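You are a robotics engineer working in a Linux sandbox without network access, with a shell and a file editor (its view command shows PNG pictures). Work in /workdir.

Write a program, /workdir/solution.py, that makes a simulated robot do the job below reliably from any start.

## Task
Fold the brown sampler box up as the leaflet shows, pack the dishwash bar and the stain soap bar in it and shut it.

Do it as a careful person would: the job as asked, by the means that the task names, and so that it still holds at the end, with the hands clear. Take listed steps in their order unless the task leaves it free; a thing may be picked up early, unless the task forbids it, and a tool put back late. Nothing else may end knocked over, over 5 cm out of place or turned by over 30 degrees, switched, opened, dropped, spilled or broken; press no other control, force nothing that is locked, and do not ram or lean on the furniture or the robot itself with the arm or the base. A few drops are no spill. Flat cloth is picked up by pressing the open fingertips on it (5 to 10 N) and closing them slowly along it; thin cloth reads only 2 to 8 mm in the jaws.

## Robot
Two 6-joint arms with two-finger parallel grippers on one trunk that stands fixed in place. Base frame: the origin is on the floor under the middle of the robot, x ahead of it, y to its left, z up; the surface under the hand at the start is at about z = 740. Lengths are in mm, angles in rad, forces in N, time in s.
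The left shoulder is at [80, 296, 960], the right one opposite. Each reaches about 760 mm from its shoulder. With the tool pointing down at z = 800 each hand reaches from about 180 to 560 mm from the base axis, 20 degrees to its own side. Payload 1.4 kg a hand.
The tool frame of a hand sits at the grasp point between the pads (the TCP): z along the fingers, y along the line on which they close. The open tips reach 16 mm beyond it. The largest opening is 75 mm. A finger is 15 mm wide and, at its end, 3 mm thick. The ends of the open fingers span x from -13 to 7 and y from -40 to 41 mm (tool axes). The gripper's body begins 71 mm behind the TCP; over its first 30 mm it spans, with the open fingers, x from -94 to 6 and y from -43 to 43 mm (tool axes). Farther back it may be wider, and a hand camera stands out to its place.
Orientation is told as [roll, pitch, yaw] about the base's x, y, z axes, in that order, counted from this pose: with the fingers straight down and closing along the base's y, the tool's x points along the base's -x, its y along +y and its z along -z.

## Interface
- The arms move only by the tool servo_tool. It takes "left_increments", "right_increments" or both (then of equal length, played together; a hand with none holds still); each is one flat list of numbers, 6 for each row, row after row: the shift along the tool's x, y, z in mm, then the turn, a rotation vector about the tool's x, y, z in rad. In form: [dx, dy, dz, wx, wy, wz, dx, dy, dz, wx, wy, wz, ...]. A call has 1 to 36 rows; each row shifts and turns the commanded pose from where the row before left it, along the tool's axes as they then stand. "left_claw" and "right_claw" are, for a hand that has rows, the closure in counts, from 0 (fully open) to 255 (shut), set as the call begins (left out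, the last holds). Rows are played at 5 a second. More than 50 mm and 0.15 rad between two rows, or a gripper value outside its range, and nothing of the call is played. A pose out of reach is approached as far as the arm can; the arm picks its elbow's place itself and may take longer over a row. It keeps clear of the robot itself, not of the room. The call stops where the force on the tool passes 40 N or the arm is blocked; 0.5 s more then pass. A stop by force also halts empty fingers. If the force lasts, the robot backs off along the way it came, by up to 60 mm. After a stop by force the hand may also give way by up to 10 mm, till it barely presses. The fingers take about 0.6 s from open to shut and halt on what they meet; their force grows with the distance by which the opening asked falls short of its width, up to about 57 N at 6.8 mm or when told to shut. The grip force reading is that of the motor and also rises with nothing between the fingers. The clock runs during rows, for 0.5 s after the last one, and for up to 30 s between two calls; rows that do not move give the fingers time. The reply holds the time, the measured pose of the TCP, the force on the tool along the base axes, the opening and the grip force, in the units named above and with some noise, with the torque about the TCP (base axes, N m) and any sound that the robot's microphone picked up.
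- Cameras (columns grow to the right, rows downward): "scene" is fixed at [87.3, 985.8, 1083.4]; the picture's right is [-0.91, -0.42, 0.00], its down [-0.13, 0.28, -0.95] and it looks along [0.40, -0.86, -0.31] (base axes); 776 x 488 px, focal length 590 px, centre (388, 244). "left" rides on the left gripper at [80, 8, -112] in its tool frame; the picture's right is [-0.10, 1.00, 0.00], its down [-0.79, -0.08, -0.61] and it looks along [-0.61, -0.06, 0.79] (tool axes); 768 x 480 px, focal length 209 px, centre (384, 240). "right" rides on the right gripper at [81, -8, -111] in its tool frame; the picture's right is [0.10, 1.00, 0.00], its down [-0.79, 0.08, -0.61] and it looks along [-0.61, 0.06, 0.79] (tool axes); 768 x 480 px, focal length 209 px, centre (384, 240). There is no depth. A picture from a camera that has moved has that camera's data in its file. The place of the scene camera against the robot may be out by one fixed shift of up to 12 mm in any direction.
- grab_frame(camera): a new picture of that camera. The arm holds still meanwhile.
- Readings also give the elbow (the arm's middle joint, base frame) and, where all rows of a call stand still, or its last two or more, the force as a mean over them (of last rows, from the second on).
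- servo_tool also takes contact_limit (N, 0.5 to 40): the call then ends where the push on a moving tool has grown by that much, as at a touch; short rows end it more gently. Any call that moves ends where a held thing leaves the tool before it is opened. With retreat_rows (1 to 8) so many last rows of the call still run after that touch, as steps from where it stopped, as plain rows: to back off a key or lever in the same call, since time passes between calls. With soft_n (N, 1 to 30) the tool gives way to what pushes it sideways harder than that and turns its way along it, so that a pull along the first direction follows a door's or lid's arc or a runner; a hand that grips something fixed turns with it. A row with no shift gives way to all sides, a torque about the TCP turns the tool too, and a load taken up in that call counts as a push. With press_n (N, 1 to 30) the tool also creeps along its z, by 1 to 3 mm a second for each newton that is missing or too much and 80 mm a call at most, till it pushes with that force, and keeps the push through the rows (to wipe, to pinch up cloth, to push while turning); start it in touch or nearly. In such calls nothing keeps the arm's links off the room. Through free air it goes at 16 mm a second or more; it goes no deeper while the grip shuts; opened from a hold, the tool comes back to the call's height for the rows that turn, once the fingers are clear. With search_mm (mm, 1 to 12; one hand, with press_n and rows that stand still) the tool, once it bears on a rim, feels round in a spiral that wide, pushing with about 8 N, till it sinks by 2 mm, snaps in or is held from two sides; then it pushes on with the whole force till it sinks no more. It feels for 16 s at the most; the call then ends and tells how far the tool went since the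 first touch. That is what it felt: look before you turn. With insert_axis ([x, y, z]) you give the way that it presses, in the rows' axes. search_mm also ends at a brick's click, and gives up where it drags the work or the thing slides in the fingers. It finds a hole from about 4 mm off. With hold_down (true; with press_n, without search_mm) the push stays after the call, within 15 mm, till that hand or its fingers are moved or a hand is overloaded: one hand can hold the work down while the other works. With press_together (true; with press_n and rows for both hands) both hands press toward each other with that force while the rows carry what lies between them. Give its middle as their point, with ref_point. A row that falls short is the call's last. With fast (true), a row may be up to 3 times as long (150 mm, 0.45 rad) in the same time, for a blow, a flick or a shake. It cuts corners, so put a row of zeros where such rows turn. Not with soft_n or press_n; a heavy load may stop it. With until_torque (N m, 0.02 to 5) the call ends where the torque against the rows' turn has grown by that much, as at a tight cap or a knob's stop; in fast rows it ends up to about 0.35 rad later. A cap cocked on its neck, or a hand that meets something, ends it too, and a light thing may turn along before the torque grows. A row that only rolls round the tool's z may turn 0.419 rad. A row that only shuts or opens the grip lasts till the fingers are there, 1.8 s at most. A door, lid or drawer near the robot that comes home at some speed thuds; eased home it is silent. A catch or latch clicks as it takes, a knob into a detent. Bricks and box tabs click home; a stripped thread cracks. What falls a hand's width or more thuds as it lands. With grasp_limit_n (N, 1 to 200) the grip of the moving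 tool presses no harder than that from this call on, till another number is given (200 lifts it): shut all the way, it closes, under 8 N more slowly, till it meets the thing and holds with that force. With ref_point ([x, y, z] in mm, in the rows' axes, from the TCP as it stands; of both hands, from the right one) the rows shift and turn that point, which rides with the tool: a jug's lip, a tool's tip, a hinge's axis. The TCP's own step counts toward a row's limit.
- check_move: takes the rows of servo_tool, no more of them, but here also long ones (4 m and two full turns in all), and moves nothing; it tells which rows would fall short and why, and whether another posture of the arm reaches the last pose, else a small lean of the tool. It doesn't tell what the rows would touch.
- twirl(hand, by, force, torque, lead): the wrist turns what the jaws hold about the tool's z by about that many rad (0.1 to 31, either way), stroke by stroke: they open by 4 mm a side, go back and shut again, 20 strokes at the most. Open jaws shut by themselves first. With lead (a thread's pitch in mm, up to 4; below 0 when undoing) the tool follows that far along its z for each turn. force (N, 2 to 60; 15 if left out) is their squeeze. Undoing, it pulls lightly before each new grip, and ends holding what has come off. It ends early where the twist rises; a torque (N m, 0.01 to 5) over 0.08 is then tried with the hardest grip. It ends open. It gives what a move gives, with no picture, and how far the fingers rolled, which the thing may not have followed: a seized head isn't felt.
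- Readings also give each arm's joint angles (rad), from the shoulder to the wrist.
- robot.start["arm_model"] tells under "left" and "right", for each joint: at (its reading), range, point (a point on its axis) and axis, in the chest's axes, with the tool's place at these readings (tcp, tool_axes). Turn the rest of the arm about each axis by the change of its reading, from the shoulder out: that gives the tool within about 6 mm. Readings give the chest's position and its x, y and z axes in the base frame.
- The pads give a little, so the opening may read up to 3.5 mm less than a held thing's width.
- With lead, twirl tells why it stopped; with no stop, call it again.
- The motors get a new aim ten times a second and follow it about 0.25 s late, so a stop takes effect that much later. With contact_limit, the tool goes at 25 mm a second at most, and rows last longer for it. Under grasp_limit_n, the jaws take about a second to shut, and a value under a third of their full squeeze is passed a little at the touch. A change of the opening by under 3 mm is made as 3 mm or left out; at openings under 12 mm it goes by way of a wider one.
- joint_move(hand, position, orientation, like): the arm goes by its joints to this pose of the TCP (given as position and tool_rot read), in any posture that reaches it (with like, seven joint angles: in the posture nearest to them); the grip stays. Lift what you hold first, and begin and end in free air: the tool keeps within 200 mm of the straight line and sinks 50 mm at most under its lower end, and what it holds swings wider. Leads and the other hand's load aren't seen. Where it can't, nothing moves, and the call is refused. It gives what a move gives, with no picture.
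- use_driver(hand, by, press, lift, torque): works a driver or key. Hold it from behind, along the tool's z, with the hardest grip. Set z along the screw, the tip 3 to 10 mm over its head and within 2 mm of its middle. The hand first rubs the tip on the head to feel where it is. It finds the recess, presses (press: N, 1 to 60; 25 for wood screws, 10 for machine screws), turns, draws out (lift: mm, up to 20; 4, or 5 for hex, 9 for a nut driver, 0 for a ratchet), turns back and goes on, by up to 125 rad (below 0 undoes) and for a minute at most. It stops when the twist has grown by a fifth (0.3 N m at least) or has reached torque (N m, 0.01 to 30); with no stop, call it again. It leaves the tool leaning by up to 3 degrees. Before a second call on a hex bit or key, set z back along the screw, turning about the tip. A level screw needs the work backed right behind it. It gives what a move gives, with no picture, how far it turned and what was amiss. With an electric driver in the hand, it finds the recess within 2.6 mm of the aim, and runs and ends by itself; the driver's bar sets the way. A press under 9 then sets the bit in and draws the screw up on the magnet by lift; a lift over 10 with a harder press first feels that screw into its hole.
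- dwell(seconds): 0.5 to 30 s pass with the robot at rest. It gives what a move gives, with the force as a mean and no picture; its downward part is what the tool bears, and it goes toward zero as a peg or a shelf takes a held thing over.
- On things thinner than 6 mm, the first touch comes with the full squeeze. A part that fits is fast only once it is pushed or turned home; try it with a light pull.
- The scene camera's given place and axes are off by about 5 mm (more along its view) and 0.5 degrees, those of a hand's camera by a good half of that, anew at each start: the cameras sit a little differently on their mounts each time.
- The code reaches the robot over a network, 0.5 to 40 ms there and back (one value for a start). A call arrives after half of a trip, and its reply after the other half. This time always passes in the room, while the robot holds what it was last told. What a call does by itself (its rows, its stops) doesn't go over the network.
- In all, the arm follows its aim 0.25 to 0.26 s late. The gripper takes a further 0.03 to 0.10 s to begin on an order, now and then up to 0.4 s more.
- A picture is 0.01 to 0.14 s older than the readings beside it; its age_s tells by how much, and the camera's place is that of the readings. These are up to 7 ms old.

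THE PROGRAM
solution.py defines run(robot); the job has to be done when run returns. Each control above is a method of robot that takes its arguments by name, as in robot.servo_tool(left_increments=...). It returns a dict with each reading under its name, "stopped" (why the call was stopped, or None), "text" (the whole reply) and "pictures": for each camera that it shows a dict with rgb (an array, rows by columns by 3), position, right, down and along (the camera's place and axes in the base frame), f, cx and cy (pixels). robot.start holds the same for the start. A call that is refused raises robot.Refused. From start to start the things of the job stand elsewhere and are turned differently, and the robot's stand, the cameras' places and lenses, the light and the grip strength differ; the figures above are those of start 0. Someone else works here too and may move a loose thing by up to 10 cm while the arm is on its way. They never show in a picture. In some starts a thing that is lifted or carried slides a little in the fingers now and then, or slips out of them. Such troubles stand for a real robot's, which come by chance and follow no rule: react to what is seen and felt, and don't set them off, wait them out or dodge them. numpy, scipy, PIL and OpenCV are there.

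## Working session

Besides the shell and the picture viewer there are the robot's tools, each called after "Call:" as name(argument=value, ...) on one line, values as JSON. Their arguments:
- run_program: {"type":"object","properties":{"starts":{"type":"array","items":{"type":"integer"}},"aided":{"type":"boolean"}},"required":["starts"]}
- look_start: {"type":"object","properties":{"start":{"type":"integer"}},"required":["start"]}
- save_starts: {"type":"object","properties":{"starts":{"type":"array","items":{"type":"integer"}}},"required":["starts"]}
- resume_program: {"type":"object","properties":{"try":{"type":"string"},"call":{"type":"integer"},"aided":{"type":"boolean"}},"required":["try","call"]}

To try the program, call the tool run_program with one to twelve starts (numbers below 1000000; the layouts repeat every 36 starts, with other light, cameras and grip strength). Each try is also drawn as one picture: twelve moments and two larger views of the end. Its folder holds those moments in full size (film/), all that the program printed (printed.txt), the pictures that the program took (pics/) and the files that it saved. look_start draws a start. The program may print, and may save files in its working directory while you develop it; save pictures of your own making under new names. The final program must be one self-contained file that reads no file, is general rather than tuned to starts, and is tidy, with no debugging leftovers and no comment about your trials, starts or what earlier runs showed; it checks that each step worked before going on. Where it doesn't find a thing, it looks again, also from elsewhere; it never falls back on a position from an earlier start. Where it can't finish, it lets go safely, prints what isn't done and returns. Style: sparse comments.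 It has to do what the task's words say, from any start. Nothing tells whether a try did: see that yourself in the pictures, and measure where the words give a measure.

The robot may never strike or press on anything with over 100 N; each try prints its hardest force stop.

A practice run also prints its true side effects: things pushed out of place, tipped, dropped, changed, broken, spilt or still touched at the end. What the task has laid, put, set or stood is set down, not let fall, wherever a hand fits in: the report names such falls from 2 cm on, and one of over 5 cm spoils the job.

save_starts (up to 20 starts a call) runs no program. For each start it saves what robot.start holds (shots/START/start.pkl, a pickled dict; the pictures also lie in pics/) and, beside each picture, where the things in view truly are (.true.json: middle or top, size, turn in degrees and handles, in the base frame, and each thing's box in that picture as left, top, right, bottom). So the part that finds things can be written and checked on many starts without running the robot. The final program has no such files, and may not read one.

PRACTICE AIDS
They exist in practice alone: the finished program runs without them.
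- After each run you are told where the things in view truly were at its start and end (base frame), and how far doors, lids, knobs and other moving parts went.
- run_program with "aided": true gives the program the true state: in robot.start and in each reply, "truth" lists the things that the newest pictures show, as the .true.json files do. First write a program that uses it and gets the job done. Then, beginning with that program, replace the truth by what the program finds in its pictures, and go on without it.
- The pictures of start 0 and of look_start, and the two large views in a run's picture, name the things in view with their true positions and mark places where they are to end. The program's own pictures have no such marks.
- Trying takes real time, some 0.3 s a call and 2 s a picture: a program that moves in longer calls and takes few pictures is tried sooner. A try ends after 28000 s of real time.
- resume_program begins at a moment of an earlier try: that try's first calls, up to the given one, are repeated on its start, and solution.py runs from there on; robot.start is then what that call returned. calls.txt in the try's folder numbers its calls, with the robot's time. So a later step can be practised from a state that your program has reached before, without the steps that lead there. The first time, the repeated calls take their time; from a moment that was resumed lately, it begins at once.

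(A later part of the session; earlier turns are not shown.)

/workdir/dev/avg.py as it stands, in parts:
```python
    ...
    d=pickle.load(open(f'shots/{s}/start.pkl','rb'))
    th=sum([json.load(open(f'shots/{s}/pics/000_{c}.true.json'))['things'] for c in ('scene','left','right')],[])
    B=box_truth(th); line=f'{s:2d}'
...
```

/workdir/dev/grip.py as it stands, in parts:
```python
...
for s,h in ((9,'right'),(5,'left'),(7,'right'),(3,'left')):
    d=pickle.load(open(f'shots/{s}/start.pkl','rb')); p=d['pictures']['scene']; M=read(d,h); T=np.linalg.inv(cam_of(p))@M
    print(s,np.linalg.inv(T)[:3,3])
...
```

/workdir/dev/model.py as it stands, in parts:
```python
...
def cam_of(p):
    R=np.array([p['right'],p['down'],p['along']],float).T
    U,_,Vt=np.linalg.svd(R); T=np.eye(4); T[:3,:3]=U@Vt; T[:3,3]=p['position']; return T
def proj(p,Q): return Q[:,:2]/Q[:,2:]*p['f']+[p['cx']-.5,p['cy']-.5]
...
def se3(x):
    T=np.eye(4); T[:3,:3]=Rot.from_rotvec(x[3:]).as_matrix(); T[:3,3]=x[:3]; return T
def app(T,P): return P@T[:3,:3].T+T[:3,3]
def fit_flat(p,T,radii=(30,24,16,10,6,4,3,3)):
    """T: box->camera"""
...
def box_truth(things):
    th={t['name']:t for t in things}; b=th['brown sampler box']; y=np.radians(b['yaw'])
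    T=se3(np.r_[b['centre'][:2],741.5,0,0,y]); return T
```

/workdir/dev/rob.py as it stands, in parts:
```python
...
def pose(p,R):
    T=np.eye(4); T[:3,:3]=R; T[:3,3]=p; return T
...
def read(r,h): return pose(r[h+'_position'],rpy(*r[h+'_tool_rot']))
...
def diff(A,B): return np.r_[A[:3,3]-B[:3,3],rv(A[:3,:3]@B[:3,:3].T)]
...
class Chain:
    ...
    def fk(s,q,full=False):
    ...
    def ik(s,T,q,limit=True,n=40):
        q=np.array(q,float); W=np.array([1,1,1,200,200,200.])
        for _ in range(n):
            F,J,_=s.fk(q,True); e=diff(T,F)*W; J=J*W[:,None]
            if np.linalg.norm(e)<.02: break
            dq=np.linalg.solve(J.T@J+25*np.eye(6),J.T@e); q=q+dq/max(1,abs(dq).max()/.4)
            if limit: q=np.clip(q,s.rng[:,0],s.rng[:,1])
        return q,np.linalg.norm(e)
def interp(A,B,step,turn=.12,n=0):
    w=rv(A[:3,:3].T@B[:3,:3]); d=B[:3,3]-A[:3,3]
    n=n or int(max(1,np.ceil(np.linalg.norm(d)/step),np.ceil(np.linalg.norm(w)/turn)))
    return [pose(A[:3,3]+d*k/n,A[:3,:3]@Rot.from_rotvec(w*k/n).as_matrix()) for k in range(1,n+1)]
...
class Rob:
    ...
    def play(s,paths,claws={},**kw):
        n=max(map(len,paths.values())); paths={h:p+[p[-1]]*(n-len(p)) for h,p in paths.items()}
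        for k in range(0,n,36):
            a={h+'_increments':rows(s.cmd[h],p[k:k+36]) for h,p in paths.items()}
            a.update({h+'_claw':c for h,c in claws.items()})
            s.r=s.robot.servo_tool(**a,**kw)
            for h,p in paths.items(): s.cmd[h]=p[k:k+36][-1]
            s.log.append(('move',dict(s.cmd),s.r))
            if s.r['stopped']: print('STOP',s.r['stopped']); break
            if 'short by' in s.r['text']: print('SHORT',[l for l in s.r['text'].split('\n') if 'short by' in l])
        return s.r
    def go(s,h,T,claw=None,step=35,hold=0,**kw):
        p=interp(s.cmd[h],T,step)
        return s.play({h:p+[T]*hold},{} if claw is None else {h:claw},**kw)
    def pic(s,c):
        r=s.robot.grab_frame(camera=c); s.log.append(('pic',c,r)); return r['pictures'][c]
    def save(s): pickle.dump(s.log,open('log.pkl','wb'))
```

View /workdir/dev/v.png

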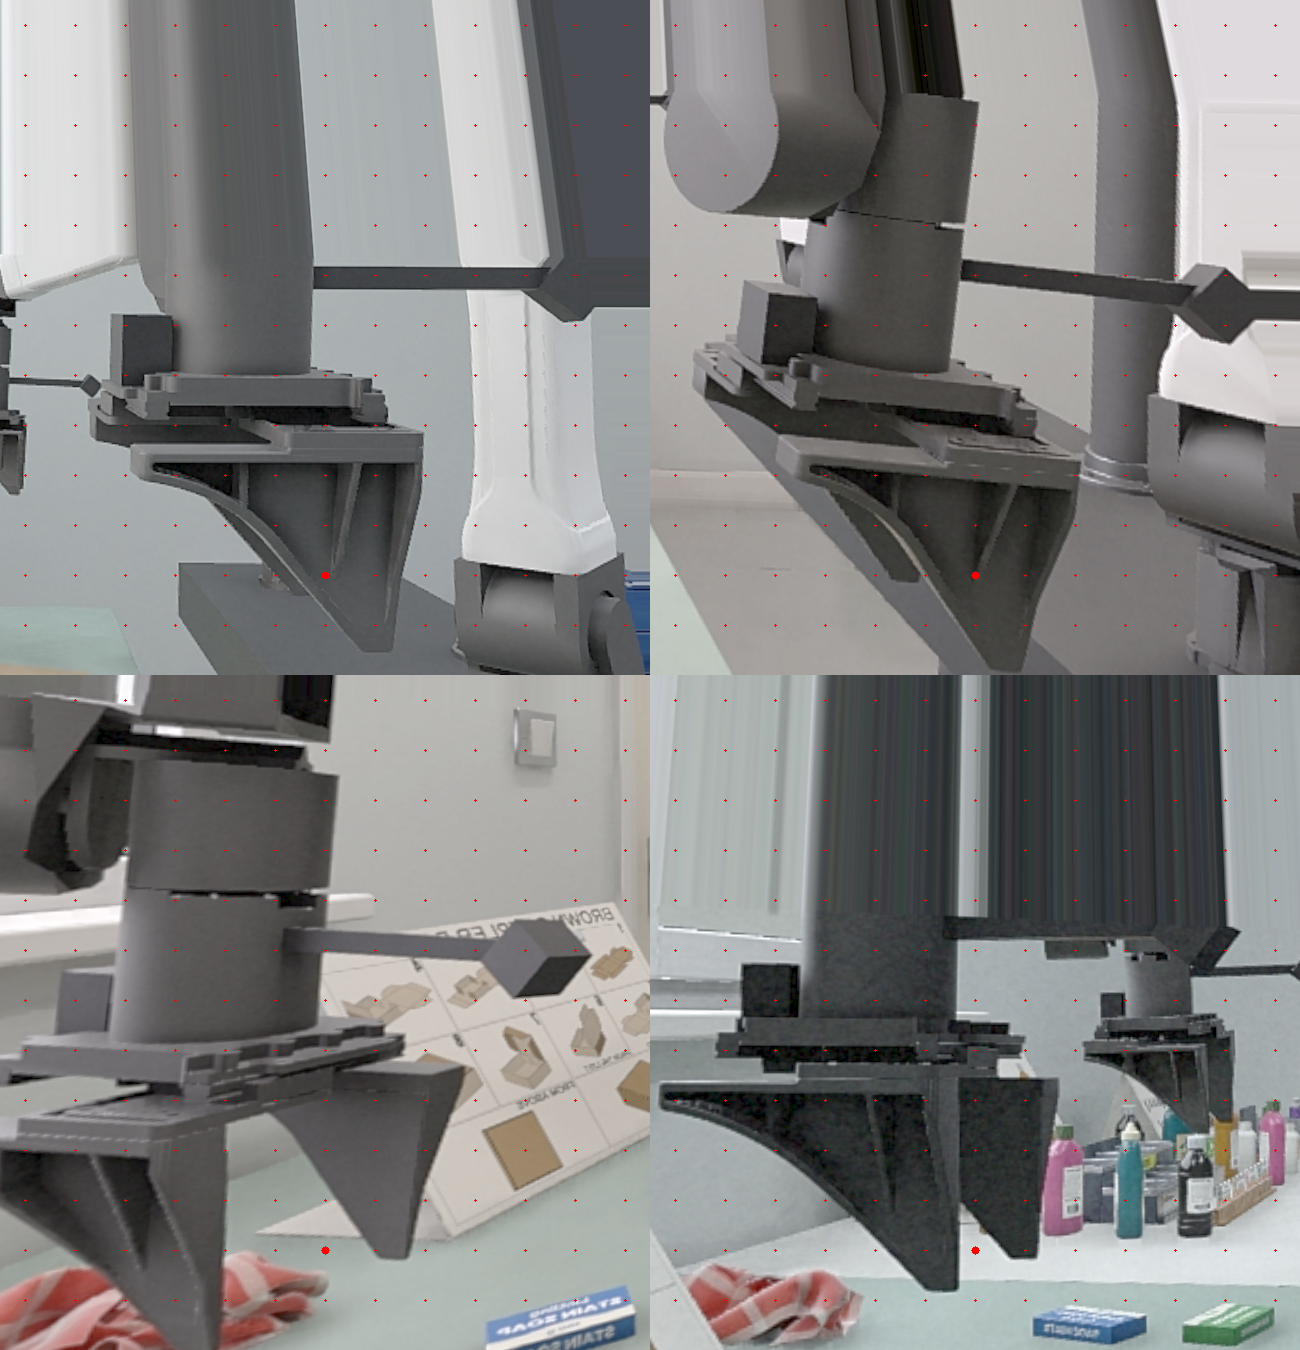

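```bash
cd /workdir; cat > dev/reach.py <<'E'
import sys; sys.path.insert(0,'dev')
from rob import *
import json
st=pickle.load(open('shots/13/start.pkl','rb')); ch=Chain(st,'left')
def aim(z,x):
    z=np.array(z,float); z/=np.linalg.norm(z); x=np.array(x,float); x=x-z*(x@z); x/=np.linalg.norm(x); return np.c_[x,np.cross(z,x),z]
print('radial reach from shoulder (60,300); tilt + = tip pointing outward; roll 0/90')
for z in (755,830,900):
  for roll in (0,90):
    line=f'z{z} roll{roll}: '
    for tilt in (-45,-30,-15,0,15,30,45,60,80):
        t=np.radians(tilt); R=aim([np.sin(t),0,-np.cos(t)],[-np.cos(t),0,-np.sin(t)])@Rot.from_rotvec([0,0,np.radians(roll)]).as_matrix()
        ok=[r for r in range(60,800,10) if ch.ik(pose([60+r,300,z],R),[0,.5,1.5,1-t,1.57,np.radians(-roll)])[1]<.5]
        line+=f'{tilt}:{ok[0]}-{ok[-1]} ' if ok else f'{tilt}:- '
    print(line)
ims=[]
for s in range(36):
    d=pickle.load(open(f'shots/{s}/start.pkl','rb')); p=d['pictures']['scene']
    th=sum([json.load(open(f'shots/{s}/pics/000_{c}.true.json'))['things'] for c in ('scene','left','right')],[])
    B=box_truth(th); T,n,m=fit_flat(p,np.linalg.inv(cam_of(p))@B); T=T@np.linalg.inv(B)
    X,Y=np.meshgrid(np.arange(900,50,-4.),np.arange(750,-550,-4.),indexing='ij')
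    Q=app(T,np.c_[X.ravel(),Y.ravel(),np.full(X.size,740)]); xy=proj(p,Q).reshape(X.shape+(2,))
    im=cv2.remap(p['rgb'],xy[...,0].astype('f4'),xy[...,1].astype('f4'),cv2.INTER_LINEAR)
    for x in range(100,900,100):
        for y in range(-500,800,100): cv2.circle(im,((750-y)//4,(900-x)//4),2 if y==0 else 1,(255,0,0) if x!=400 else (255,255,0),-1)
    cv2.putText(im,str(s),(3,15),0,.6,(255,255,255),2); ims.append(im)
cv2.imwrite('dev/v.png',np.vstack([np.hstack(ims[i:i+5]) for i in range(0,35,5)])[...,::-1])
E
python3 dev/reach.py
```

```text
radial reach from shoulder (60,300); tilt + = tip pointing outward; roll 0/90
z755 roll0: -45:60-280 -30:60-350 -15:60-420 0:60-490 15:120-550 30:190-610 45:250-670 60:320-720 80:510-750 
z755 roll90: -45:60-300 -30:60-380 -15:60-460 0:90-530 15:160-590 30:220-650 45:60-700 60:60-730 80:60-740 
z830 roll0: -45:60-240 -30:60-320 -15:60-400 0:60-480 15:60-540 30:80-600 45:210-670 60:290-720 80:440-760 
z830 roll90: -45:60-250 -30:60-350 -15:60-440 0:60-520 15:60-580 30:60-640 45:60-700 60:60-740 80:60-760 
z900 roll0: -45:60-180 -30:60-260 -15:60-360 0:60-450 15:60-520 30:60-590 45:110-650 60:180-710 80:330-760 
z900 roll90: -45:60-150 -30:60-270 -15:60-390 0:60-490 15:60-560 30:70-630 45:60-690 60:60-730 80:60-770 
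```

View /workdir/dev/v.png

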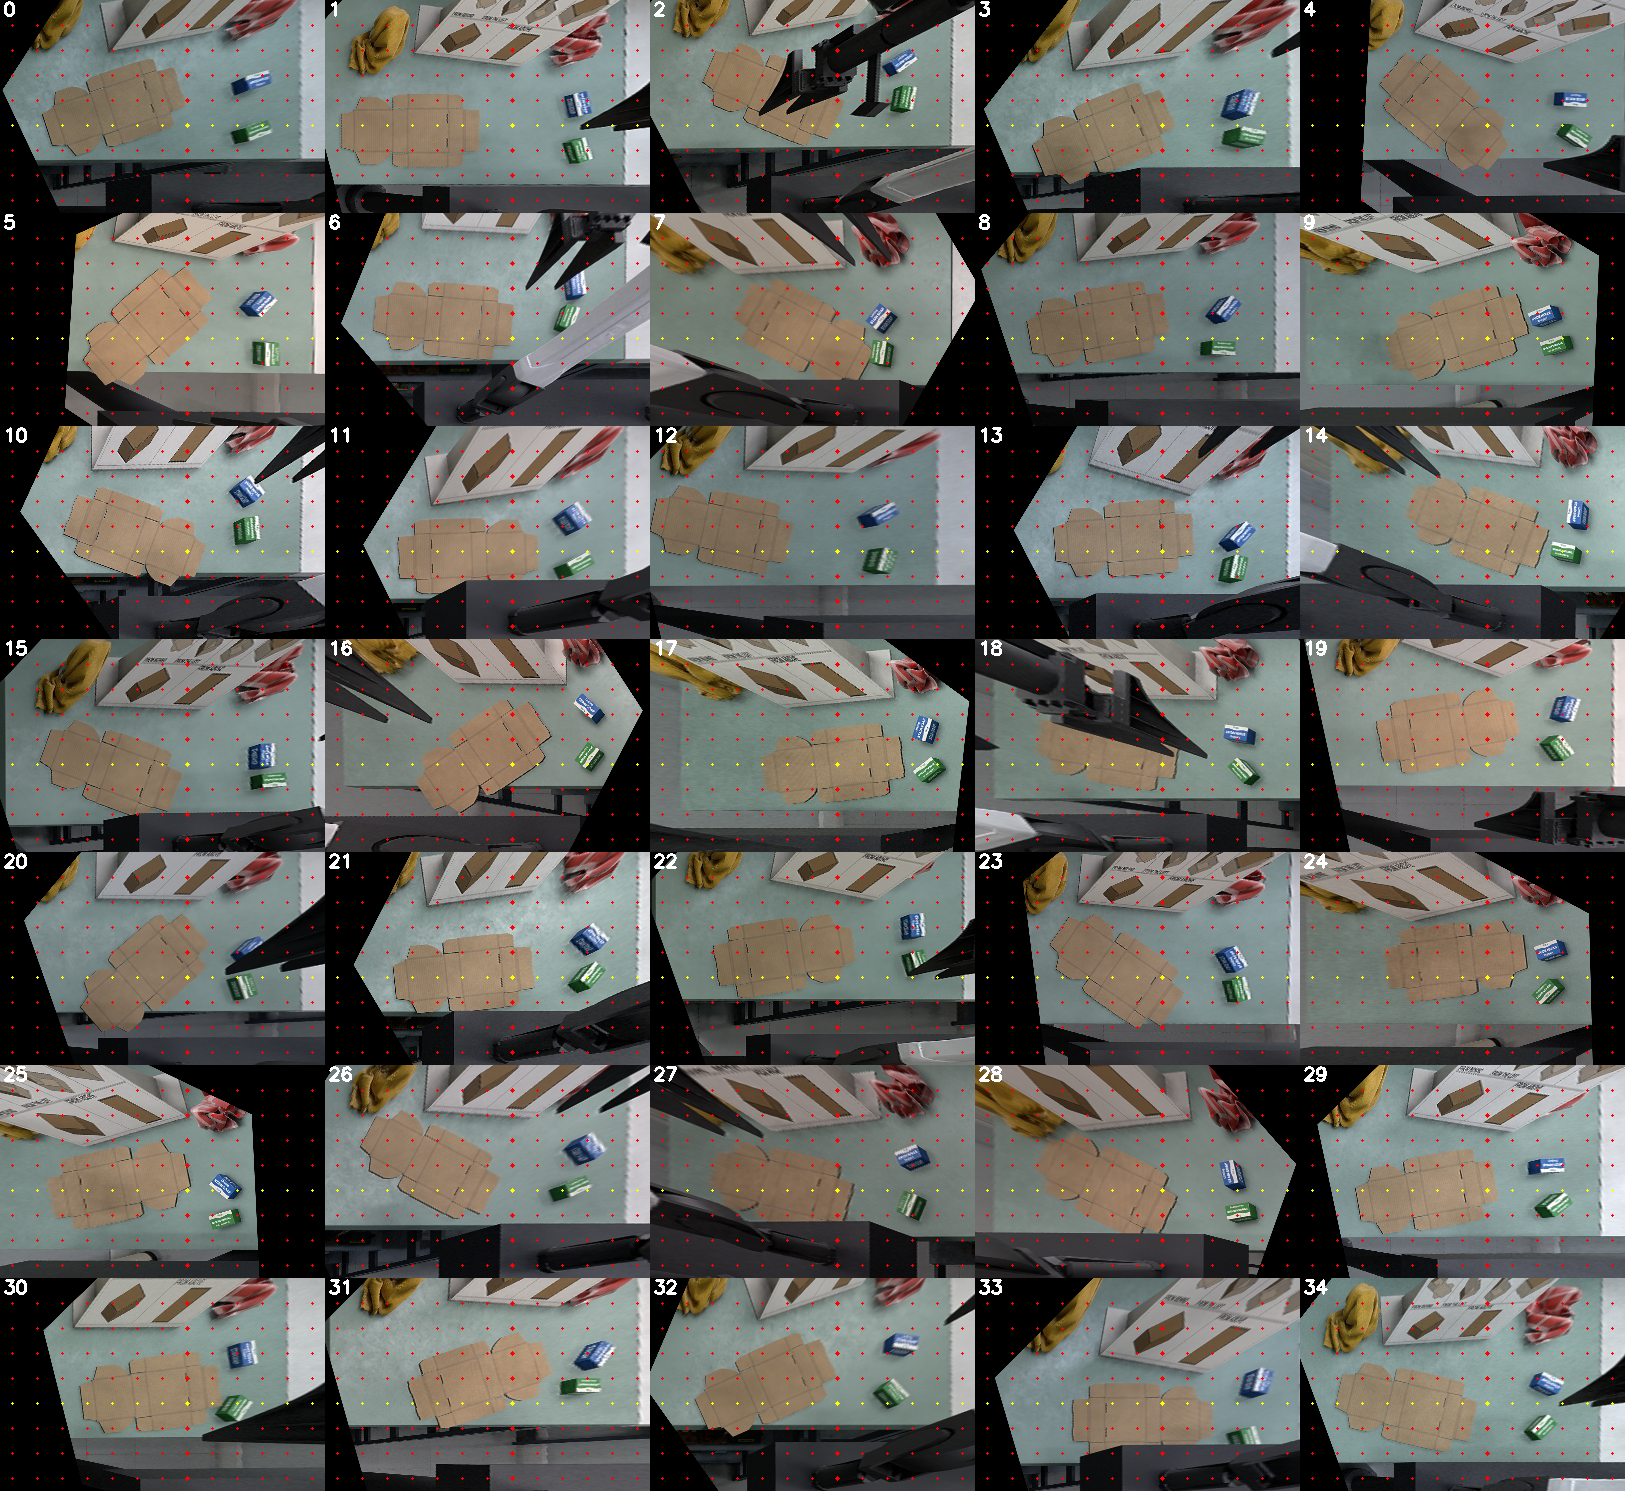

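```bash
cd /workdir; cat >> dev/rob.py <<'E'
def aim(z,x):
    z=np.array(z,float); z/=np.linalg.norm(z); x=np.array(x,float); x=x-z*(x@z); x/=np.linalg.norm(x); return np.c_[x,np.cross(z,x),z]
def things(r):
    t=r['truth']; return {k['name'].replace('brown sampler box','').strip():k for k in (t['things'] if isinstance(t,dict) else t)}
def angs(r):
    th=things(r); b=th.get('',{})
    return f"{b.get('centre')} {b.get('yaw')} t{b.get('tilt')} "+' '.join(f"{''.join(w[:2] for w in n.split())}={t['now']:.0f}" for n,t in th.items() if abs(t.get('now',0))>.6)
class Cal(Rob):
    def __init__(s,robot,par,st0=None):
        super().__init__(robot); s.ch={h:Chain(st0 or robot.start,h) for h in H}; s.par=par
    def base(s,h):
        x=s.par[h]; c=s.ch[h].pt[0]
        return pose(c,np.eye(3))@se3(x[12:18]*[4,4,4,.01,.01,.01])@pose(-c,np.eye(3))
    def true(s,h): return s.base(h)@s.ch[h].fk(s.q(h)+s.par[h][:6]*.03)
    def tocmd(s,h,T):
        ch=s.ch[h]; o=s.par[h][:6]*.03
        q,e=ch.ik(np.linalg.inv(s.base(h))@T,s.q(h)+o,n=100)
        if e>1: print('unreachable',h,T[:3,3],round(e,1),q)
        return ch.fk(q-o)
    def to(s,h,Ts,claw=None,step=35,hold=0,**kw):
        if not isinstance(Ts,list): Ts=[Ts]
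        p=[];A=s.cmd[h]
        for T in Ts: T=s.tocmd(h,T); p+=interp(A,T,step); A=T
        return s.play({h:p+[A]*hold},{} if claw is None else {h:claw},**kw)
TIP=np.array([1,0,16.])
def at(p,R,tip=TIP): return pose(np.array(p,float)-R@tip,R)
E
cat >> dev/cal2.py <<'E'
E
sed -e "s/for use in (.*/for use in ('omb',):/" dev/cal2.py > dev/cal3.py; cat >> dev/cal3.py <<'E'
    globals().setdefault('par',{})[h]=s.x
pickle.dump(par,open('dev/par13.pkl','wb'))
E
python3 dev/cal3.py >/dev/null
cat > solution.py <<'E'
import sys; sys.path.insert(0,'/workdir/dev')
from rob import *
def run(robot):
    R=Cal(robot,pickle.load(open('/workdir/dev/par13.pkl','rb')))
    B=se3(np.r_[452,91,740,0,0,np.radians(4.3)]); Bi=np.linalg.inv(B)
    def P(p,z,x): return B@at(p,aim(z,x))
    def rep(tag,h):
        T=Bi@R.true(h); print(tag,app(T,TIP[None])[0],R.r[h+'_force'],angs(R.r),R.r.get('sound',''))
    z,x=[0.1,.3,-1],[0,-1,0]
    R.to('right',P([0,-60,120],z,x),claw=255)
    for hh in (20,5,0,-5,-10,-20):
        R.to('right',P([0,-60,hh],z,x),hold=2); rep(f'hold {hh}','right')
    z,x=[.7,0,-1],[0,1,0]
    R.to('left',P([-160,30,100],z,x),claw=255)
    for hh in (20,5,0,-3):
        R.to('left',P([-160,30,hh],z,x),hold=2); rep(f'down {hh}','left')
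    for u,hh in ((-150,-3),(-140,-3),(-130,-3),(-125,0),(-125,4),(-125,8),(-125,14),(-125,20),(-115,25),(-105,30),(-95,35),(-85,40)):
        R.to('left',P([u,30,hh],z,x),step=5); rep(f'in {u} {hh}','left')
        if hh in (8,30): R.pic('left')
    R.pic('scene')
    R.to('left',P([-150,30,40],z,x),step=15); rep('back','left')
    for u in (-75,-65,-55,-45):
        R.to('left',P([u,30,40],z,x),step=10); rep(f'push {u}','left')
        R.to('left',P([-150,30,40],z,x),step=15); rep('back','left')
    for t in (2,10,30):
        R.r=robot.dwell(seconds=t); rep('dwell','left')
    R.pic('scene');R.pic('left');R.pic('right')
    R.save()
E
```

```text
(no output)
```

Call:
run_program(starts=[13], aided=true)

```text
start 13: the program ran to its end; ended at 92 s after 42 calls; force stops 1, the hardest at 40 N; side effects: sampler is still touched; picture: runs/005_start13/film.png
truly, at the start (base frame, mm): brown sampler box middle [452.0, 91.0, 741.0], turned 4.0 degrees; dishwash bar middle [325.0, -253.0, 749.0], turned 169.0 degrees; brown sampler box inside top [452.0, 93.0, 743.0], turned 4.0 degrees; stain soap bar middle [450.0, -267.0, 749.0], turned 138.0 degrees; brown sampler box left lid wing middle [331.0, 302.0, 741.0], turned to 0.0 degrees (shut 90.0, open 0.0); brown sampler box inner wall middle [466.0, -84.0, 741.0], turned to 0.0 degrees (shut 90.0, open 0.0); brown sampler box left front ear middle [346.0, -25.0, 741.0], turned to -0.0 degrees (shut 90.0, open 0.0); brown sampler box lid flap middle [428.0, 407.0, 741.0], turned to 0.0 degrees (shut 90.0, open 0.0); brown sampler box wall top middle [463.0, -52.0, 741.0], turned to -0.0 degrees (shut 90.0, open 0.0); brown sampler box lid middle [436.0, 307.0, 741.0], turned to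 0.0 degrees (shut 90.0, open 0.0); brown sampler box front wall middle [461.0, -20.0, 741.0], turned to -0.0 degrees (shut 90.0, open 0.0); brown sampler box left back ear middle [329.0, 189.0, 741.0], turned to 0.0 degrees (shut 90.0, open 0.0); brown sampler box left side middle [337.0, 82.0, 741.0], turned to -0.0 degrees (shut 90.0, open 0.0); brown sampler box back wall middle [444.0, 201.0, 741.0], turned to -0.0 degrees (shut 90.0, open 0.0); brown sampler box right lid wing middle [539.0, 318.0, 741.0], turned to 0.0 degrees (shut 90.0, open 0.0); brown sampler box right front ear middle [576.0, -7.0, 741.0], turned to -0.0 degrees (shut 90.0, open 0.0)
truly, at the end (base frame, mm): brown sampler box middle [461.0, 91.0, 741.0], turned 3.0 degrees; brown sampler box inside top [461.0, 93.0, 743.0], turned 3.0 degrees; stain soap bar middle [450.0, -267.0, 749.0], turned 138.0 degrees; brown sampler box front wall middle [466.0, -20.0, 741.0], turned to 0.0 degrees (shut 90.0, open 0.0); brown sampler box wall top middle [468.0, -52.0, 742.0], turned to -0.0 degrees (shut 90.0, open 0.0); brown sampler box left side middle [345.0, 85.0, 741.0], turned to 0.0 degrees (shut 90.0, open 0.0); brown sampler box inner wall middle [469.0, -84.0, 742.0], turned to -0.0 degrees (shut 90.0, open 0.0); brown sampler box left back ear middle [340.0, 193.0, 742.0], turned to 0.1 degrees (shut 90.0, open 0.0); brown sampler box left front ear middle [351.0, -22.0, 742.0], turned to 0.1 degrees (shut 90.0, open 0.0); brown sampler box right front ear middle [582.0, -11.0, 742.0], turned to 0.0 degrees (shut 90.0, open 0.0); brown sampler box right side middle [576.0, 97.0, 742.0], turned to 0.0 degrees (shut 90.0, open 0.0); brown sampler box back wall middle [456.0, 202.0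, 741.0], turned to 0.0 degrees (shut 90.0, open 0.0); brown sampler box right back ear middle [571.0, 204.0, 742.0], turned to 0.0 degrees (shut 90.0, open 0.0); brown sampler box left lid wing middle [346.0, 305.0, 742.0], turned to 0.0 degrees (shut 90.0, open 0.0); brown sampler box lid middle [450.0, 307.0, 741.0], turned to -0.0 degrees (shut 90.0, open 0.0); brown sampler box right lid wing middle [555.0, 316.0, 742.0], turned to 0.0 degrees (shut 90.0, open 0.0)
truly, parts that move: brown sampler box left lid wing turns from 90 (shut) to 0 (open) degrees: 0 at the start, 0 to 0 on the way, 0 at the end; brown sampler box inner wall turns from 90 (shut) to 0 (open) degrees: 0 at the start, 0 to 0 on the way, -0 at the end; brown sampler box left front ear turns from 90 (shut) to 0 (open) degrees: -0 at the start, -0 to 0.1 on the way, 0.1 at the end; brown sampler box lid flap turns from 90 (shut) to 0 (open) degrees: 0 at the start, 0 to 0 on the way, 0 at the end; brown sampler box wall top turns from 90 (shut) to 0 (open) degrees: -0 at the start, -0 to -0 on the way, -0 at the end; brown sampler box lid turns from 90 (shut) to 0 (open) degrees: 0 at the start, 0 to 0 on the way, -0 at the end; brown sampler box front wall turns from 90 (shut) to 0 (open) degrees: -0 at the start, -0 to -0 on the way, 0 at the end; brown sampler box left back ear turns from 90 (shut) to 0 (open) degrees: 0 at the start, 0 to 0.1 on the way, 0.1 at the end
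    19.8] [-0.6, 0.1, 4.2] [452.0, 91.0, 741.0] 4.0 t0  
down 5 [-163.    29.6    5.1] [-0.3, 0.3, 3.7] [452.0, 91.0, 741.0] 4.0 t0  
down 0 [-162.5   29.9   -0. ] [-0.3, -0.3, 4.6] [453.0, 91.0, 741.0] 4.0 t0  
down -3 [-161.9   30.8   -2.6] [-3.7, -0.2, 8.4] [453.0, 91.0, 741.0] 4.0 t0  
STOP stopped in row 2 (left hand): the force on the tool passed its limit at 40 N (the readings are from after the stop); the commanded pose is now the measured one
in -150 -3 [-155.    30.1   -0.2] [-0.4, -0.9, 2.4] [453.0, 91.0, 741.0] 4.0 t0  
in -140 -3 [-149.    34.4   -1.4] [-3.2, 1.8, 3.5] [453.0, 91.0, 741.0] 4.0 t0  
in -130 -3 [-139.8   34.5   -1.1] [-5.2, 2.7, 7.0] [457.0, 91.0, 741.0] 4.0 t0  
in -125 0 [-135.1   36.3    0.1] [-2.8, -0.8, -0.2] [461.0, 91.0, 741.0] 3.0 t0  
in -125 4 [-134.2   34.8    2. ] [-0.8, -2.1, -4.0] [461.0, 91.0, 741.0] 3.0 t0  
in -125 8 [-132.3   31.7    7.2] [1.0, -1.3, -3.4] [461.0, 91.0, 741.0] 3.0 t0  
in -125 14 [-132.5   31.8   12.7] [-0.3, -0.9, -4.4] [461.0, 91.0, 741.0] 3.0 t0  
in -125 20 [-131.8   31.3   19.4] [-0.5, -0.7, -4.1] [461.0, 91.0, 741.0] 3.0 t0  
in -115 25 [-122.3   31.9   24.5] [-0.7, -0.2, -4.7] [461.0, 91.0, 741.0] 3.0 t0  
in -105 30 [-112.7   32.    29.1] [-0.9, -0.6, -4.7] [461.0, 91.0, 741.0] 3.0 t0  
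in -95 35 [-102.5   34.    33.9] [-0.8, -0.2, -4.3] [461.0, 91.0, 741.0] 3.0 t0  
in -85 40 [-92.3  32.2  39.3] [-0.1, -0.6, -4.6] [461.0, 91.0, 741.0] 3.0 t0  
back [-156.9   27.    39.3] [3.0, -3.7, -3.9] [461.0, 91.0, 741.0] 3.0 t0  
push -75 [-83.5  34.1  40.7] [-2.4, 3.5, 2.6] [461.0, 91.0, 741.0] 3.0 t0  
back [-157.6   28.1   39.2] [1.4, -3.2, -2.6] [461.0, 91.0, 741.0] 3.0 t0  
push -65 [-73.6  35.3  40.5] [-4.0, 2.4, 2.9] [461.0, 91.0, 741.0] 3.0 t0  
back [-158.    28.8   39. ] [3.3, -3.1, -3.2] [461.0, 91.0, 741.0] 3.0 t0  
push -55 [-62.8  36.3  39. ] [-3.3, 2.6, 3.3] [461.0, 91.0, 741.0] 3.0 t0  
back [-156.9   28.6   38.8] [3.1, -3.9, -3.9] [461.0, 91.0, 741.0] 3.0 t0  
SHORT ['left hand out of reach, approached as far as the arm can: row 11 (row 11: the arm would meet the other arm; short by 9.0 mm and 0.0 rad)']
push -45 [-62.2  35.1  40.9] [-3.8, 2.6, 1.7] [461.0, 91.0, 741.0] 3.0 t0  
back [-167.9   29.5   37.9] [2.8, -4.2, -3.5] [461.0, 91.0, 741.0] 3.0 t0  
dwell [-168.    30.6   38.5] [2.3, -3.2, -3.9] [461.0, 91.0, 741.0] 3.0 t0  
dwell [-168.4   31.4   38.1] [1.1, -2.2, -2.8] [461.0, 91.0, 741.0] 3.0 t0  
dwell [-168.7   31.4   38.5] [0.3, -0.3, -0.6] [461.0, 91.0, 741.0] 3.0 t0
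```

```bash
cd /workdir; head -8 runs/005_start13/printed.txt; python3 -c "
from PIL import Image
import glob
f=sorted(glob.glob('runs/005_start13/pics/0[1-9]*.png')); print(f)
W=Image.new('RGB',(1536,976))
for i,n in enumerate([f[0],f[2],f[-1],f[-2]]):
    W.paste(Image.open(n),((i%2)*768,(i//2)*488))
W.save('dev/v.png')
"
```

```text
hold 20 [  0.9 -61.3  21.7] [-0.4, -1.6, 3.4] [452.0, 91.0, 741.0] 4.0 t0  
hold 5 [  1.2 -61.3   7.9] [-0.4, -1.5, 2.9] [452.0, 91.0, 741.0] 4.0 t0  
hold 0 [  0.3 -62.    3. ] [-5.7, -5.1, 4.3] [452.0, 91.0, 741.0] 4.0 t0  
hold -5 [ -0.6 -61.4   1.6] [-4.6, -5.0, 11.0] [452.0, 91.0, 741.0] 4.0 t0  
hold -10 [ -0.6 -62.7   0.4] [-3.6, -1.9, 16.1] [452.0, 91.0, 741.0] 4.0 t0  
hold -20 [ -1.6 -62.4  -2.3] [-3.7, -4.3, 29.3] [452.0, 91.0, 741.0] 4.0 t0  
down 20 [-162.6   30.    19.8] [-0.6, 0.1, 4.2] [452.0, 91.0, 741.0] 4.0 t0  
down 5 [-163.    29.6    5.1] [-0.3, 0.3, 3.7] [452.0, 91.0, 741.0] 4.0 t0  
['runs/005_start13/pics/022_left.png', 'runs/005_start13/pics/028_left.png', 'runs/005_start13/pics/032_scene.png', 'runs/005_start13/pics/050_scene.png', 'runs/005_start13/pics/051_left.png', 'runs/005_start13/pics/052_right.png']
```

View /workdir/dev/v.png

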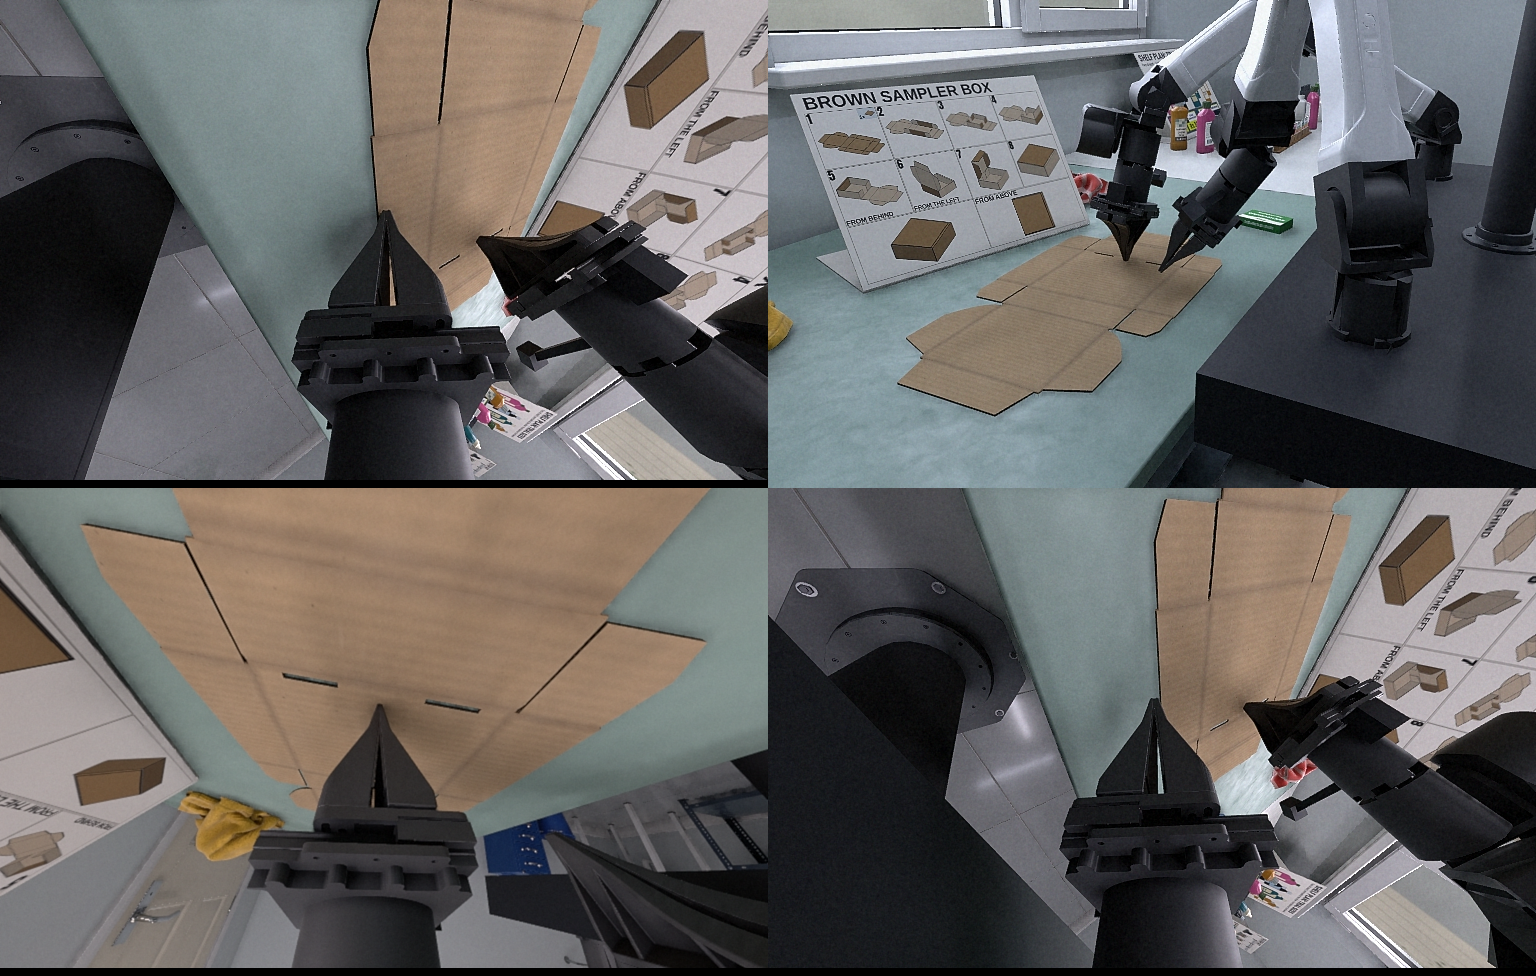

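```bash
cd /workdir; python3 - <<'E'
import sys; sys.path.insert(0,'dev')
from rob import *
L=pickle.load(open('runs/005_start13/log.pkl','rb'))
for k,a,r in L[1:18]:
    if k=='move': print(r['time_s'],*[f"| {h[0]} err {diff(read(r,h),a[h])[:3]} {np.degrees(diff(read(r,h),a[h])[3:])} F {r[h+'_force']}" for h in ('right','left')])
E
```

```text
3.4 | r err [ 3.2 -0.1  1.4] [ 0.4 -0.7 -1.2] F [-8.9, -7.6, -1.7] | l err [0.  0.1 0. ] [0. 0. 0.] F [-0.3, 0.9, 0.0]
5.0 | r err [ 0.8 -1.   1.9] [-0.2 -0.1 -0.7] F [-0.4, -1.6, 3.4] | l err [0. 0. 0.] [0. 0. 0.] F [0.6, 0.0, 0.1]
6.1 | r err [ 1.2 -1.8  2. ] [-0.2 -0.1 -0.7] F [-0.4, -1.5, 2.9] | l err [0.  0.1 0. ] [0. 0. 0.] F [-0.3, -0.7, -0.3]
7.2 | r err [ 0.2 -2.3  2.9] [-0.3 -0.1 -0.7] F [-5.7, -5.1, 4.3] | l err [0. 0. 0.] [0. 0. 0.] F [1.1, 0.3, -0.1]
8.3 | r err [-0.4 -2.3  6.3] [-0.3 -0.1 -0.7] F [-4.6, -5.0, 11.0] | l err [0. 0. 0.] [0. 0. 0.] F [1.0, 0.1, 0.1]
9.4 | r err [-0.1 -3.1 10.3] [-0.3 -0.1 -0.8] F [-3.6, -1.9, 16.1] | l err [0. 0. 0.] [0. 0. 0.] F [-0.1, 0.5, -0.6]
10.5 | r err [-1.  -3.1 17.7] [-0.6  0.2 -0.7] F [-3.7, -4.3, 29.3] | l err [0.  0.1 0. ] [0. 0. 0.] F [0.0, 0.2, -0.1]
13.8 | r err [-0.8 -3.1 17.7] [-0.6  0.1 -0.7] F [-4.6, -2.2, 29.0] | l err [-6.   3.  -2.8] [-0.3  1.5  0.9] F [-1.0, 1.4, 2.0]
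15.3 | r err [-0.8 -3.1 17.7] [-0.6  0.1 -0.7] F [-3.6, -3.9, 28.4] | l err [-2.6  0.1 -0.5] [-0.4  0.6  0.3] F [-0.6, 0.1, 4.2]
16.4 | r err [-0.7 -3.1 17.7] [-0.7  0.1 -0.7] F [-3.3, -3.4, 29.7] | l err [-2.3 -0.9  0.3] [-0.4  0.6  0.3] F [-0.3, 0.3, 3.7]
17.6 | r err [-0.7 -3.1 17.7] [-0.7  0.1 -0.7] F [-3.8, -4.0, 29.0] | l err [-2.5 -0.2 -0.1] [-0.3  0.6  0.3] F [-0.3, -0.3, 4.6]
18.7 | r err [-0.6 -3.  17.7] [-0.7  0.  -0.7] F [-4.0, -3.3, 29.3] | l err [-2.1  0.6  0.5] [-0.1  0.5  0.4] F [-3.7, -0.2, 8.4]
19.9 | r err [ 0.4 -2.5 21.8] [-0.6 -0.2 -0.8] F [-0.8, -2.0, 7.2] | l err [-4.7 -0.6  2.9] [ 0.  -0.5  0.3] F [-0.4, -0.9, 2.4]
20.8 | r err [ 0.5 -2.5 22.2] [-0.6 -0.3 -0.8] F [-1.8, -1.5, 7.2] | l err [-9.1  3.2  2.1] [ 0.3 -0.1  1. ] F [-3.2, 1.8, 3.5]
21.7 | r err [ 2.7 -2.3 22.5] [-0.5 -0.8 -1. ] F [-0.3, -0.9, 5.2] | l err [-9.8  3.3  2.2] [0.9 0.1 1. ] F [-5.2, 2.7, 7.0]
22.6 | r err [ 3.9 -1.8 22.6] [-0.5 -1.1 -1. ] F [-0.7, -1.4, 5.0] | l err [-10.4   5.    0.2] [0.9 0.3 1. ] F [-2.8, -0.8, -0.2]
23.3 | r err [ 3.9 -1.8 22.6] [-0.5 -1.1 -1. ] F [-0.3, -0.3, 5.1] | l err [-8.8  3.5 -1.2] [0.5 0.4 0.9] F [-0.8, -2.1, -4.0]
```

```bash
cd /workdir; python3 - <<'E'
s=open('dev/rob.py').read()
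s=s.replace("""            if s.r['stopped']: print('STOP',s.r['stopped']); break
            if 'short by' in s.r['text']: print('SHORT',[l for l in s.r['text'].split('\\n') if 'short by' in l])""",
"""            if s.r['stopped']:
                print('STOP',s.r['stopped'])
                for h in H: s.cmd[h]=read(s.r,h)
                break
            if 'short by' in s.r['text']:
                print('SHORT',[l for l in s.r['text'].split('\\n') if 'short by' in l])
                for h in paths: s.cmd[h]=read(s.r,h)""")
open('dev/rob.py','w').write(s)
E
cat > solution.py <<'E'
import sys; sys.path.insert(0,'/workdir/dev')
from rob import *
def run(robot):
    R=Cal(robot,pickle.load(open('/workdir/dev/par13.pkl','rb')))
    B=se3(np.r_[452,91,740,0,0,np.radians(4.3)]); Bi=np.linalg.inv(B)
    def P(p,z,x): return B@at(p,aim(z,x))
    def tip(h): return app(Bi@R.true(h),TIP[None])[0]
    def rep(tag,h): print(tag,tip(h),R.r[h+'_force'],angs(R.r),R.r.get('sound',''))
    z,x=[0.1,.4,-1],[0,-1,0]
    R.to('right',P([30,-60,120],z,x),claw=255)
    for hh in (10,-10): R.to('right',P([30,-60,hh],z,x),step=20)
    z,x=[.25,0,-1],[0,1,0]
    R.to('left',P([-155,40,100],z,x),claw=255)
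    R.to('left',P([-153,40,10],z,x)); R.pic('left')
    for hh in (2,0,-2,-4,-6,-3,-1):
        R.to('left',P([-153,40,hh],z,x),hold=1); rep(f'down {hh}','left')
    for u,hh in ((-146,-1),(-140,-1),(-134,-1),(-132,3),(-132,8),(-130,14),(-126,20),(-115,25),(-105,30),(-95,35),(-85,40)):
        R.to('left',P([u,40,hh],z,x),step=5); rep(f'in {u} {hh}','left')
        if hh in (8,30): R.pic('left')
    R.to('left',P([-150,40,40],z,x),step=15); rep('back','left')
    for u in (-75,-60):
        R.to('left',P([u,40,40],z,x),step=10); rep(f'push {u}','left')
        R.to('left',P([-150,40,40],z,x),step=15); rep('back','left')
    for t in (2,10,30):
        R.r=robot.dwell(seconds=t); rep('dwell','left')
    R.pic('scene');R.pic('left');R.pic('right')
    R.save()
E
```

```text
(no output)
```

Call:
run_program(starts=[13], aided=true)

```text
start 13: the program ran to its end; ended at 79 s after 37 calls; force stops 0; side effects: sampler is still touched; picture: runs/006_start13/film.png
truly, at the start (base frame, mm): brown sampler box middle [452.0, 91.0, 741.0], turned 4.0 degrees; dishwash bar middle [325.0, -253.0, 749.0], turned 169.0 degrees; brown sampler box inside top [452.0, 93.0, 743.0], turned 4.0 degrees; stain soap bar middle [450.0, -267.0, 749.0], turned 138.0 degrees; brown sampler box left lid wing middle [331.0, 302.0, 741.0], turned to 0.0 degrees (shut 90.0, open 0.0); brown sampler box inner wall middle [466.0, -84.0, 741.0], turned to 0.0 degrees (shut 90.0, open 0.0); brown sampler box left front ear middle [346.0, -25.0, 741.0], turned to -0.0 degrees (shut 90.0, open 0.0); brown sampler box lid flap middle [428.0, 407.0, 741.0], turned to 0.0 degrees (shut 90.0, open 0.0); brown sampler box wall top middle [463.0, -52.0, 741.0], turned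 to -0.0 degrees (shut 90.0, open 0.0); brown sampler box lid middle [436.0, 307.0, 741.0], turned to 0.0 degrees (shut 90.0, open 0.0); brown sampler box front wall middle [461.0, -20.0, 741.0], turned to -0.0 degrees (shut 90.0, open 0.0); brown sampler box left back ear middle [329.0, 189.0, 741.0], turned to 0.0 degrees (shut 90.0, open 0.0); brown sampler box left side middle [337.0, 82.0, 741.0], turned to -0.0 degrees (shut 90.0, open 0.0); brown sampler box back wall middle [444.0, 201.0, 741.0], turned to -0.0 degrees (shut 90.0, open 0.0); brown sampler box right lid wing middle [539.0, 318.0, 741.0], turned to 0.0 degrees (shut 90.0, open 0.0); brown sampler box right front ear middle [576.0, -7.0, 741.0], turned to -0.0 degrees (shut 90.0, open 0.0)
truly, at the end (base frame, mm): brown sampler box middle [458.0, 95.0, 741.0], turned 3.0 degrees; dishwash bar middle [325.0, -253.0, 749.0], turned 169.0 degrees; brown sampler box inside top [458.0, 97.0, 743.0], turned 3.0 degrees; brown sampler box front wall middle [463.0, -16.0, 741.0], turned to 0.0 degrees (shut 90.0, open 0.0); brown sampler box left side middle [342.0, 89.0, 742.0], turned to 0.6 degrees (shut 90.0, open 0.0); brown sampler box wall top middle [465.0, -48.0, 742.0], turned to -0.0 degrees (shut 90.0, open 0.0); brown sampler box right front ear middle [578.0, -7.0, 742.0], turned to 0.0 degrees (shut 90.0, open 0.0); brown sampler box left back ear middle [337.0, 197.0, 742.0], turned to 0.0 degrees (shut 90.0, open 0.0); brown sampler box right side middle [573.0, 101.0, 741.0], turned to 0.0 degrees (shut 90.0, open 0.0); brown sampler box inner wall middle [466.0, -80.0, 742.0], turned to -0.0 degrees (shut 90.0, open 0.0); brown sampler box left front ear middle [348.0, -18.0, 742.0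], turned to 0.0 degrees (shut 90.0, open 0.0); brown sampler box back wall middle [452.0, 206.0, 741.0], turned to 0.0 degrees (shut 90.0, open 0.0); brown sampler box right back ear middle [568.0, 208.0, 742.0], turned to 0.0 degrees (shut 90.0, open 0.0); brown sampler box left lid wing middle [343.0, 309.0, 742.0], turned to 0.0 degrees (shut 90.0, open 0.0); brown sampler box lid middle [447.0, 311.0, 742.0], turned to -0.0 degrees (shut 90.0, open 0.0); box leaflet middle [769.0, 74.0, 873.0], turned -106.0 degrees
truly, parts that move: brown sampler box left lid wing turns from 90 (shut) to 0 (open) degrees: 0 at the start, 0 to 0 on the way, 0 at the end; brown sampler box inner wall turns from 90 (shut) to 0 (open) degrees: 0 at the start, 0 to 0 on the way, -0 at the end; brown sampler box left front ear turns from 90 (shut) to 0 (open) degrees: -0 at the start, -0 to -0 on the way, 0 at the end; brown sampler box lid flap turns from 90 (shut) to 0 (open) degrees: 0 at the start, 0 to 0 on the way, 0 at the end; brown sampler box wall top turns from 90 (shut) to 0 (open) degrees: -0 at the start, -0 to -0 on the way, -0 at the end; brown sampler box lid turns from 90 (shut) to 0 (open) degrees: 0 at the start, 0 to 0 on the way, -0 at the end; brown sampler box front wall turns from 90 (shut) to 0 (open) degrees: -0 at the start, -0 to -0 on the way, 0 at the end; brown sampler box left back ear turns from 90 (shut) to 0 (open) degrees: 0 at the start, 0 to 0 on the way, 0 at the end
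down 2 [-155.4   42.4    1.3] [-2.8, 2.2, 2.2] [452.0, 91.0, 741.0] 4.0 t0  
down 0 [-154.7   41.5   -0.4] [-3.1, 3.5, 2.8] [452.0, 91.0, 741.0] 4.0 t0  
down -2 [-154.3   41.    -1.8] [-1.7, 1.6, 2.5] [452.0, 91.0, 741.0] 4.0 t0  
down -4 [-155.1   42.    -3.2] [0.2, 0.3, 4.9] [452.0, 91.0, 741.0] 4.0 t0  
down -6 [-154.9   42.1   -3.6] [-1.4, -1.6, 11.5] [452.0, 91.0, 741.0] 4.0 t0  
down -3 [-154.    41.4   -2.6] [0.5, -4.4, 2.6] [452.0, 91.0, 741.0] 4.0 t0  
down -1 [-154.    40.8   -2.2] [0.6, -3.2, -2.4] [452.0, 91.0, 741.0] 4.0 t0  
in -146 -1 [-147.1   40.2   -0.7] [-3.5, 3.3, 2.3] [453.0, 91.0, 741.0] 4.0 t0  
in -140 -1 [-145.1   42.5   -2. ] [-6.2, 3.8, 2.5] [453.0, 91.0, 741.0] 4.0 t0  
in -134 -1 [-140.8   42.3   -2.6] [-6.6, 2.2, 3.6] [456.0, 93.0, 741.0] 3.0 t0  
in -132 3 [-139.1   43.3   -0.8] [-2.3, -0.6, -4.1] [457.0, 94.0, 741.0] 3.0 t0 lesi=1 
in -132 8 [-134.9   41.5    5.6] [-0.2, -0.3, -2.8] [457.0, 94.0, 741.0] 3.0 t0  
in -130 14 [-131.    38.6   11.9] [-1.2, -0.4, -3.4] [457.0, 94.0, 741.0] 3.0 t0  
in -126 20 [-127.3   39.    17.6] [-0.5, -0.7, -3.3] [457.0, 94.0, 741.0] 3.0 t0  
in -115 25 [-114.5   38.6   25. ] [-3.5, 1.8, 0.6] [457.0, 94.0, 741.0] 3.0 t0  
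in -105 30 [-103.5   39.1   30.2] [-3.8, 2.8, 0.7] [457.0, 94.0, 741.0] 3.0 t0  
in -95 35 [-93.2  37.8  35.7] [-4.4, 2.8, 1.3] [457.0, 94.0, 741.0] 3.0 t0  
SHORT ['left hand out of reach, approached as far as the arm can: row 2 (row 2: the arm would meet the other arm; short by 3.0 mm and 0.0 rad)']
in -85 40 [-90.4  38.8  37.7] [-4.2, 2.8, 1.7] [457.0, 94.0, 741.0] 3.0 t0  
back [-151.9   43.8   38.4] [3.1, -2.8, -2.5] [457.0, 94.0, 741.0] 3.0 t0  
SHORT ['left hand out of reach, approached as far as the arm can: row 7 (row 7: the arm would meet the other arm; short by 8.0 mm and 0.0 rad)']
push -75 [-91.3  39.5  40.3] [-4.9, 2.6, 1.9] [457.0, 94.0, 741.0] 3.0 t0  
back [-152.6   42.    39.9] [3.5, -3.4, -2.5] [457.0, 94.0, 741.0] 3.0 t0  
SHORT ['left hand out of reach, approached as far as the arm can: row 7 (row 7: the arm would meet the other arm; short by 10.0 mm and 0.0 rad)']
push -60 [-92.4  41.   39.8] [-4.3, 2.3, 1.1] [457.0, 94.0, 741.0] 3.0 t0  
back [-153.2   43.1   39.1] [4.0, -3.5, -2.2] [457.0, 94.0, 741.0] 3.0 t0  
dwell [-152.7   42.6   39.9] [2.8, -2.1, -2.6] [457.0, 94.0, 741.0] 3.0 t0  
dwell [-153.2   42.2   39.9] [2.3, -2.4, -1.7] [457.0, 94.0, 741.0] 3.0 t0  
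dwell [-152.5   41.6   40.5] [0.5, -0.2, -1.2] [458.0, 95.0, 741.0] 3.0 t0
```

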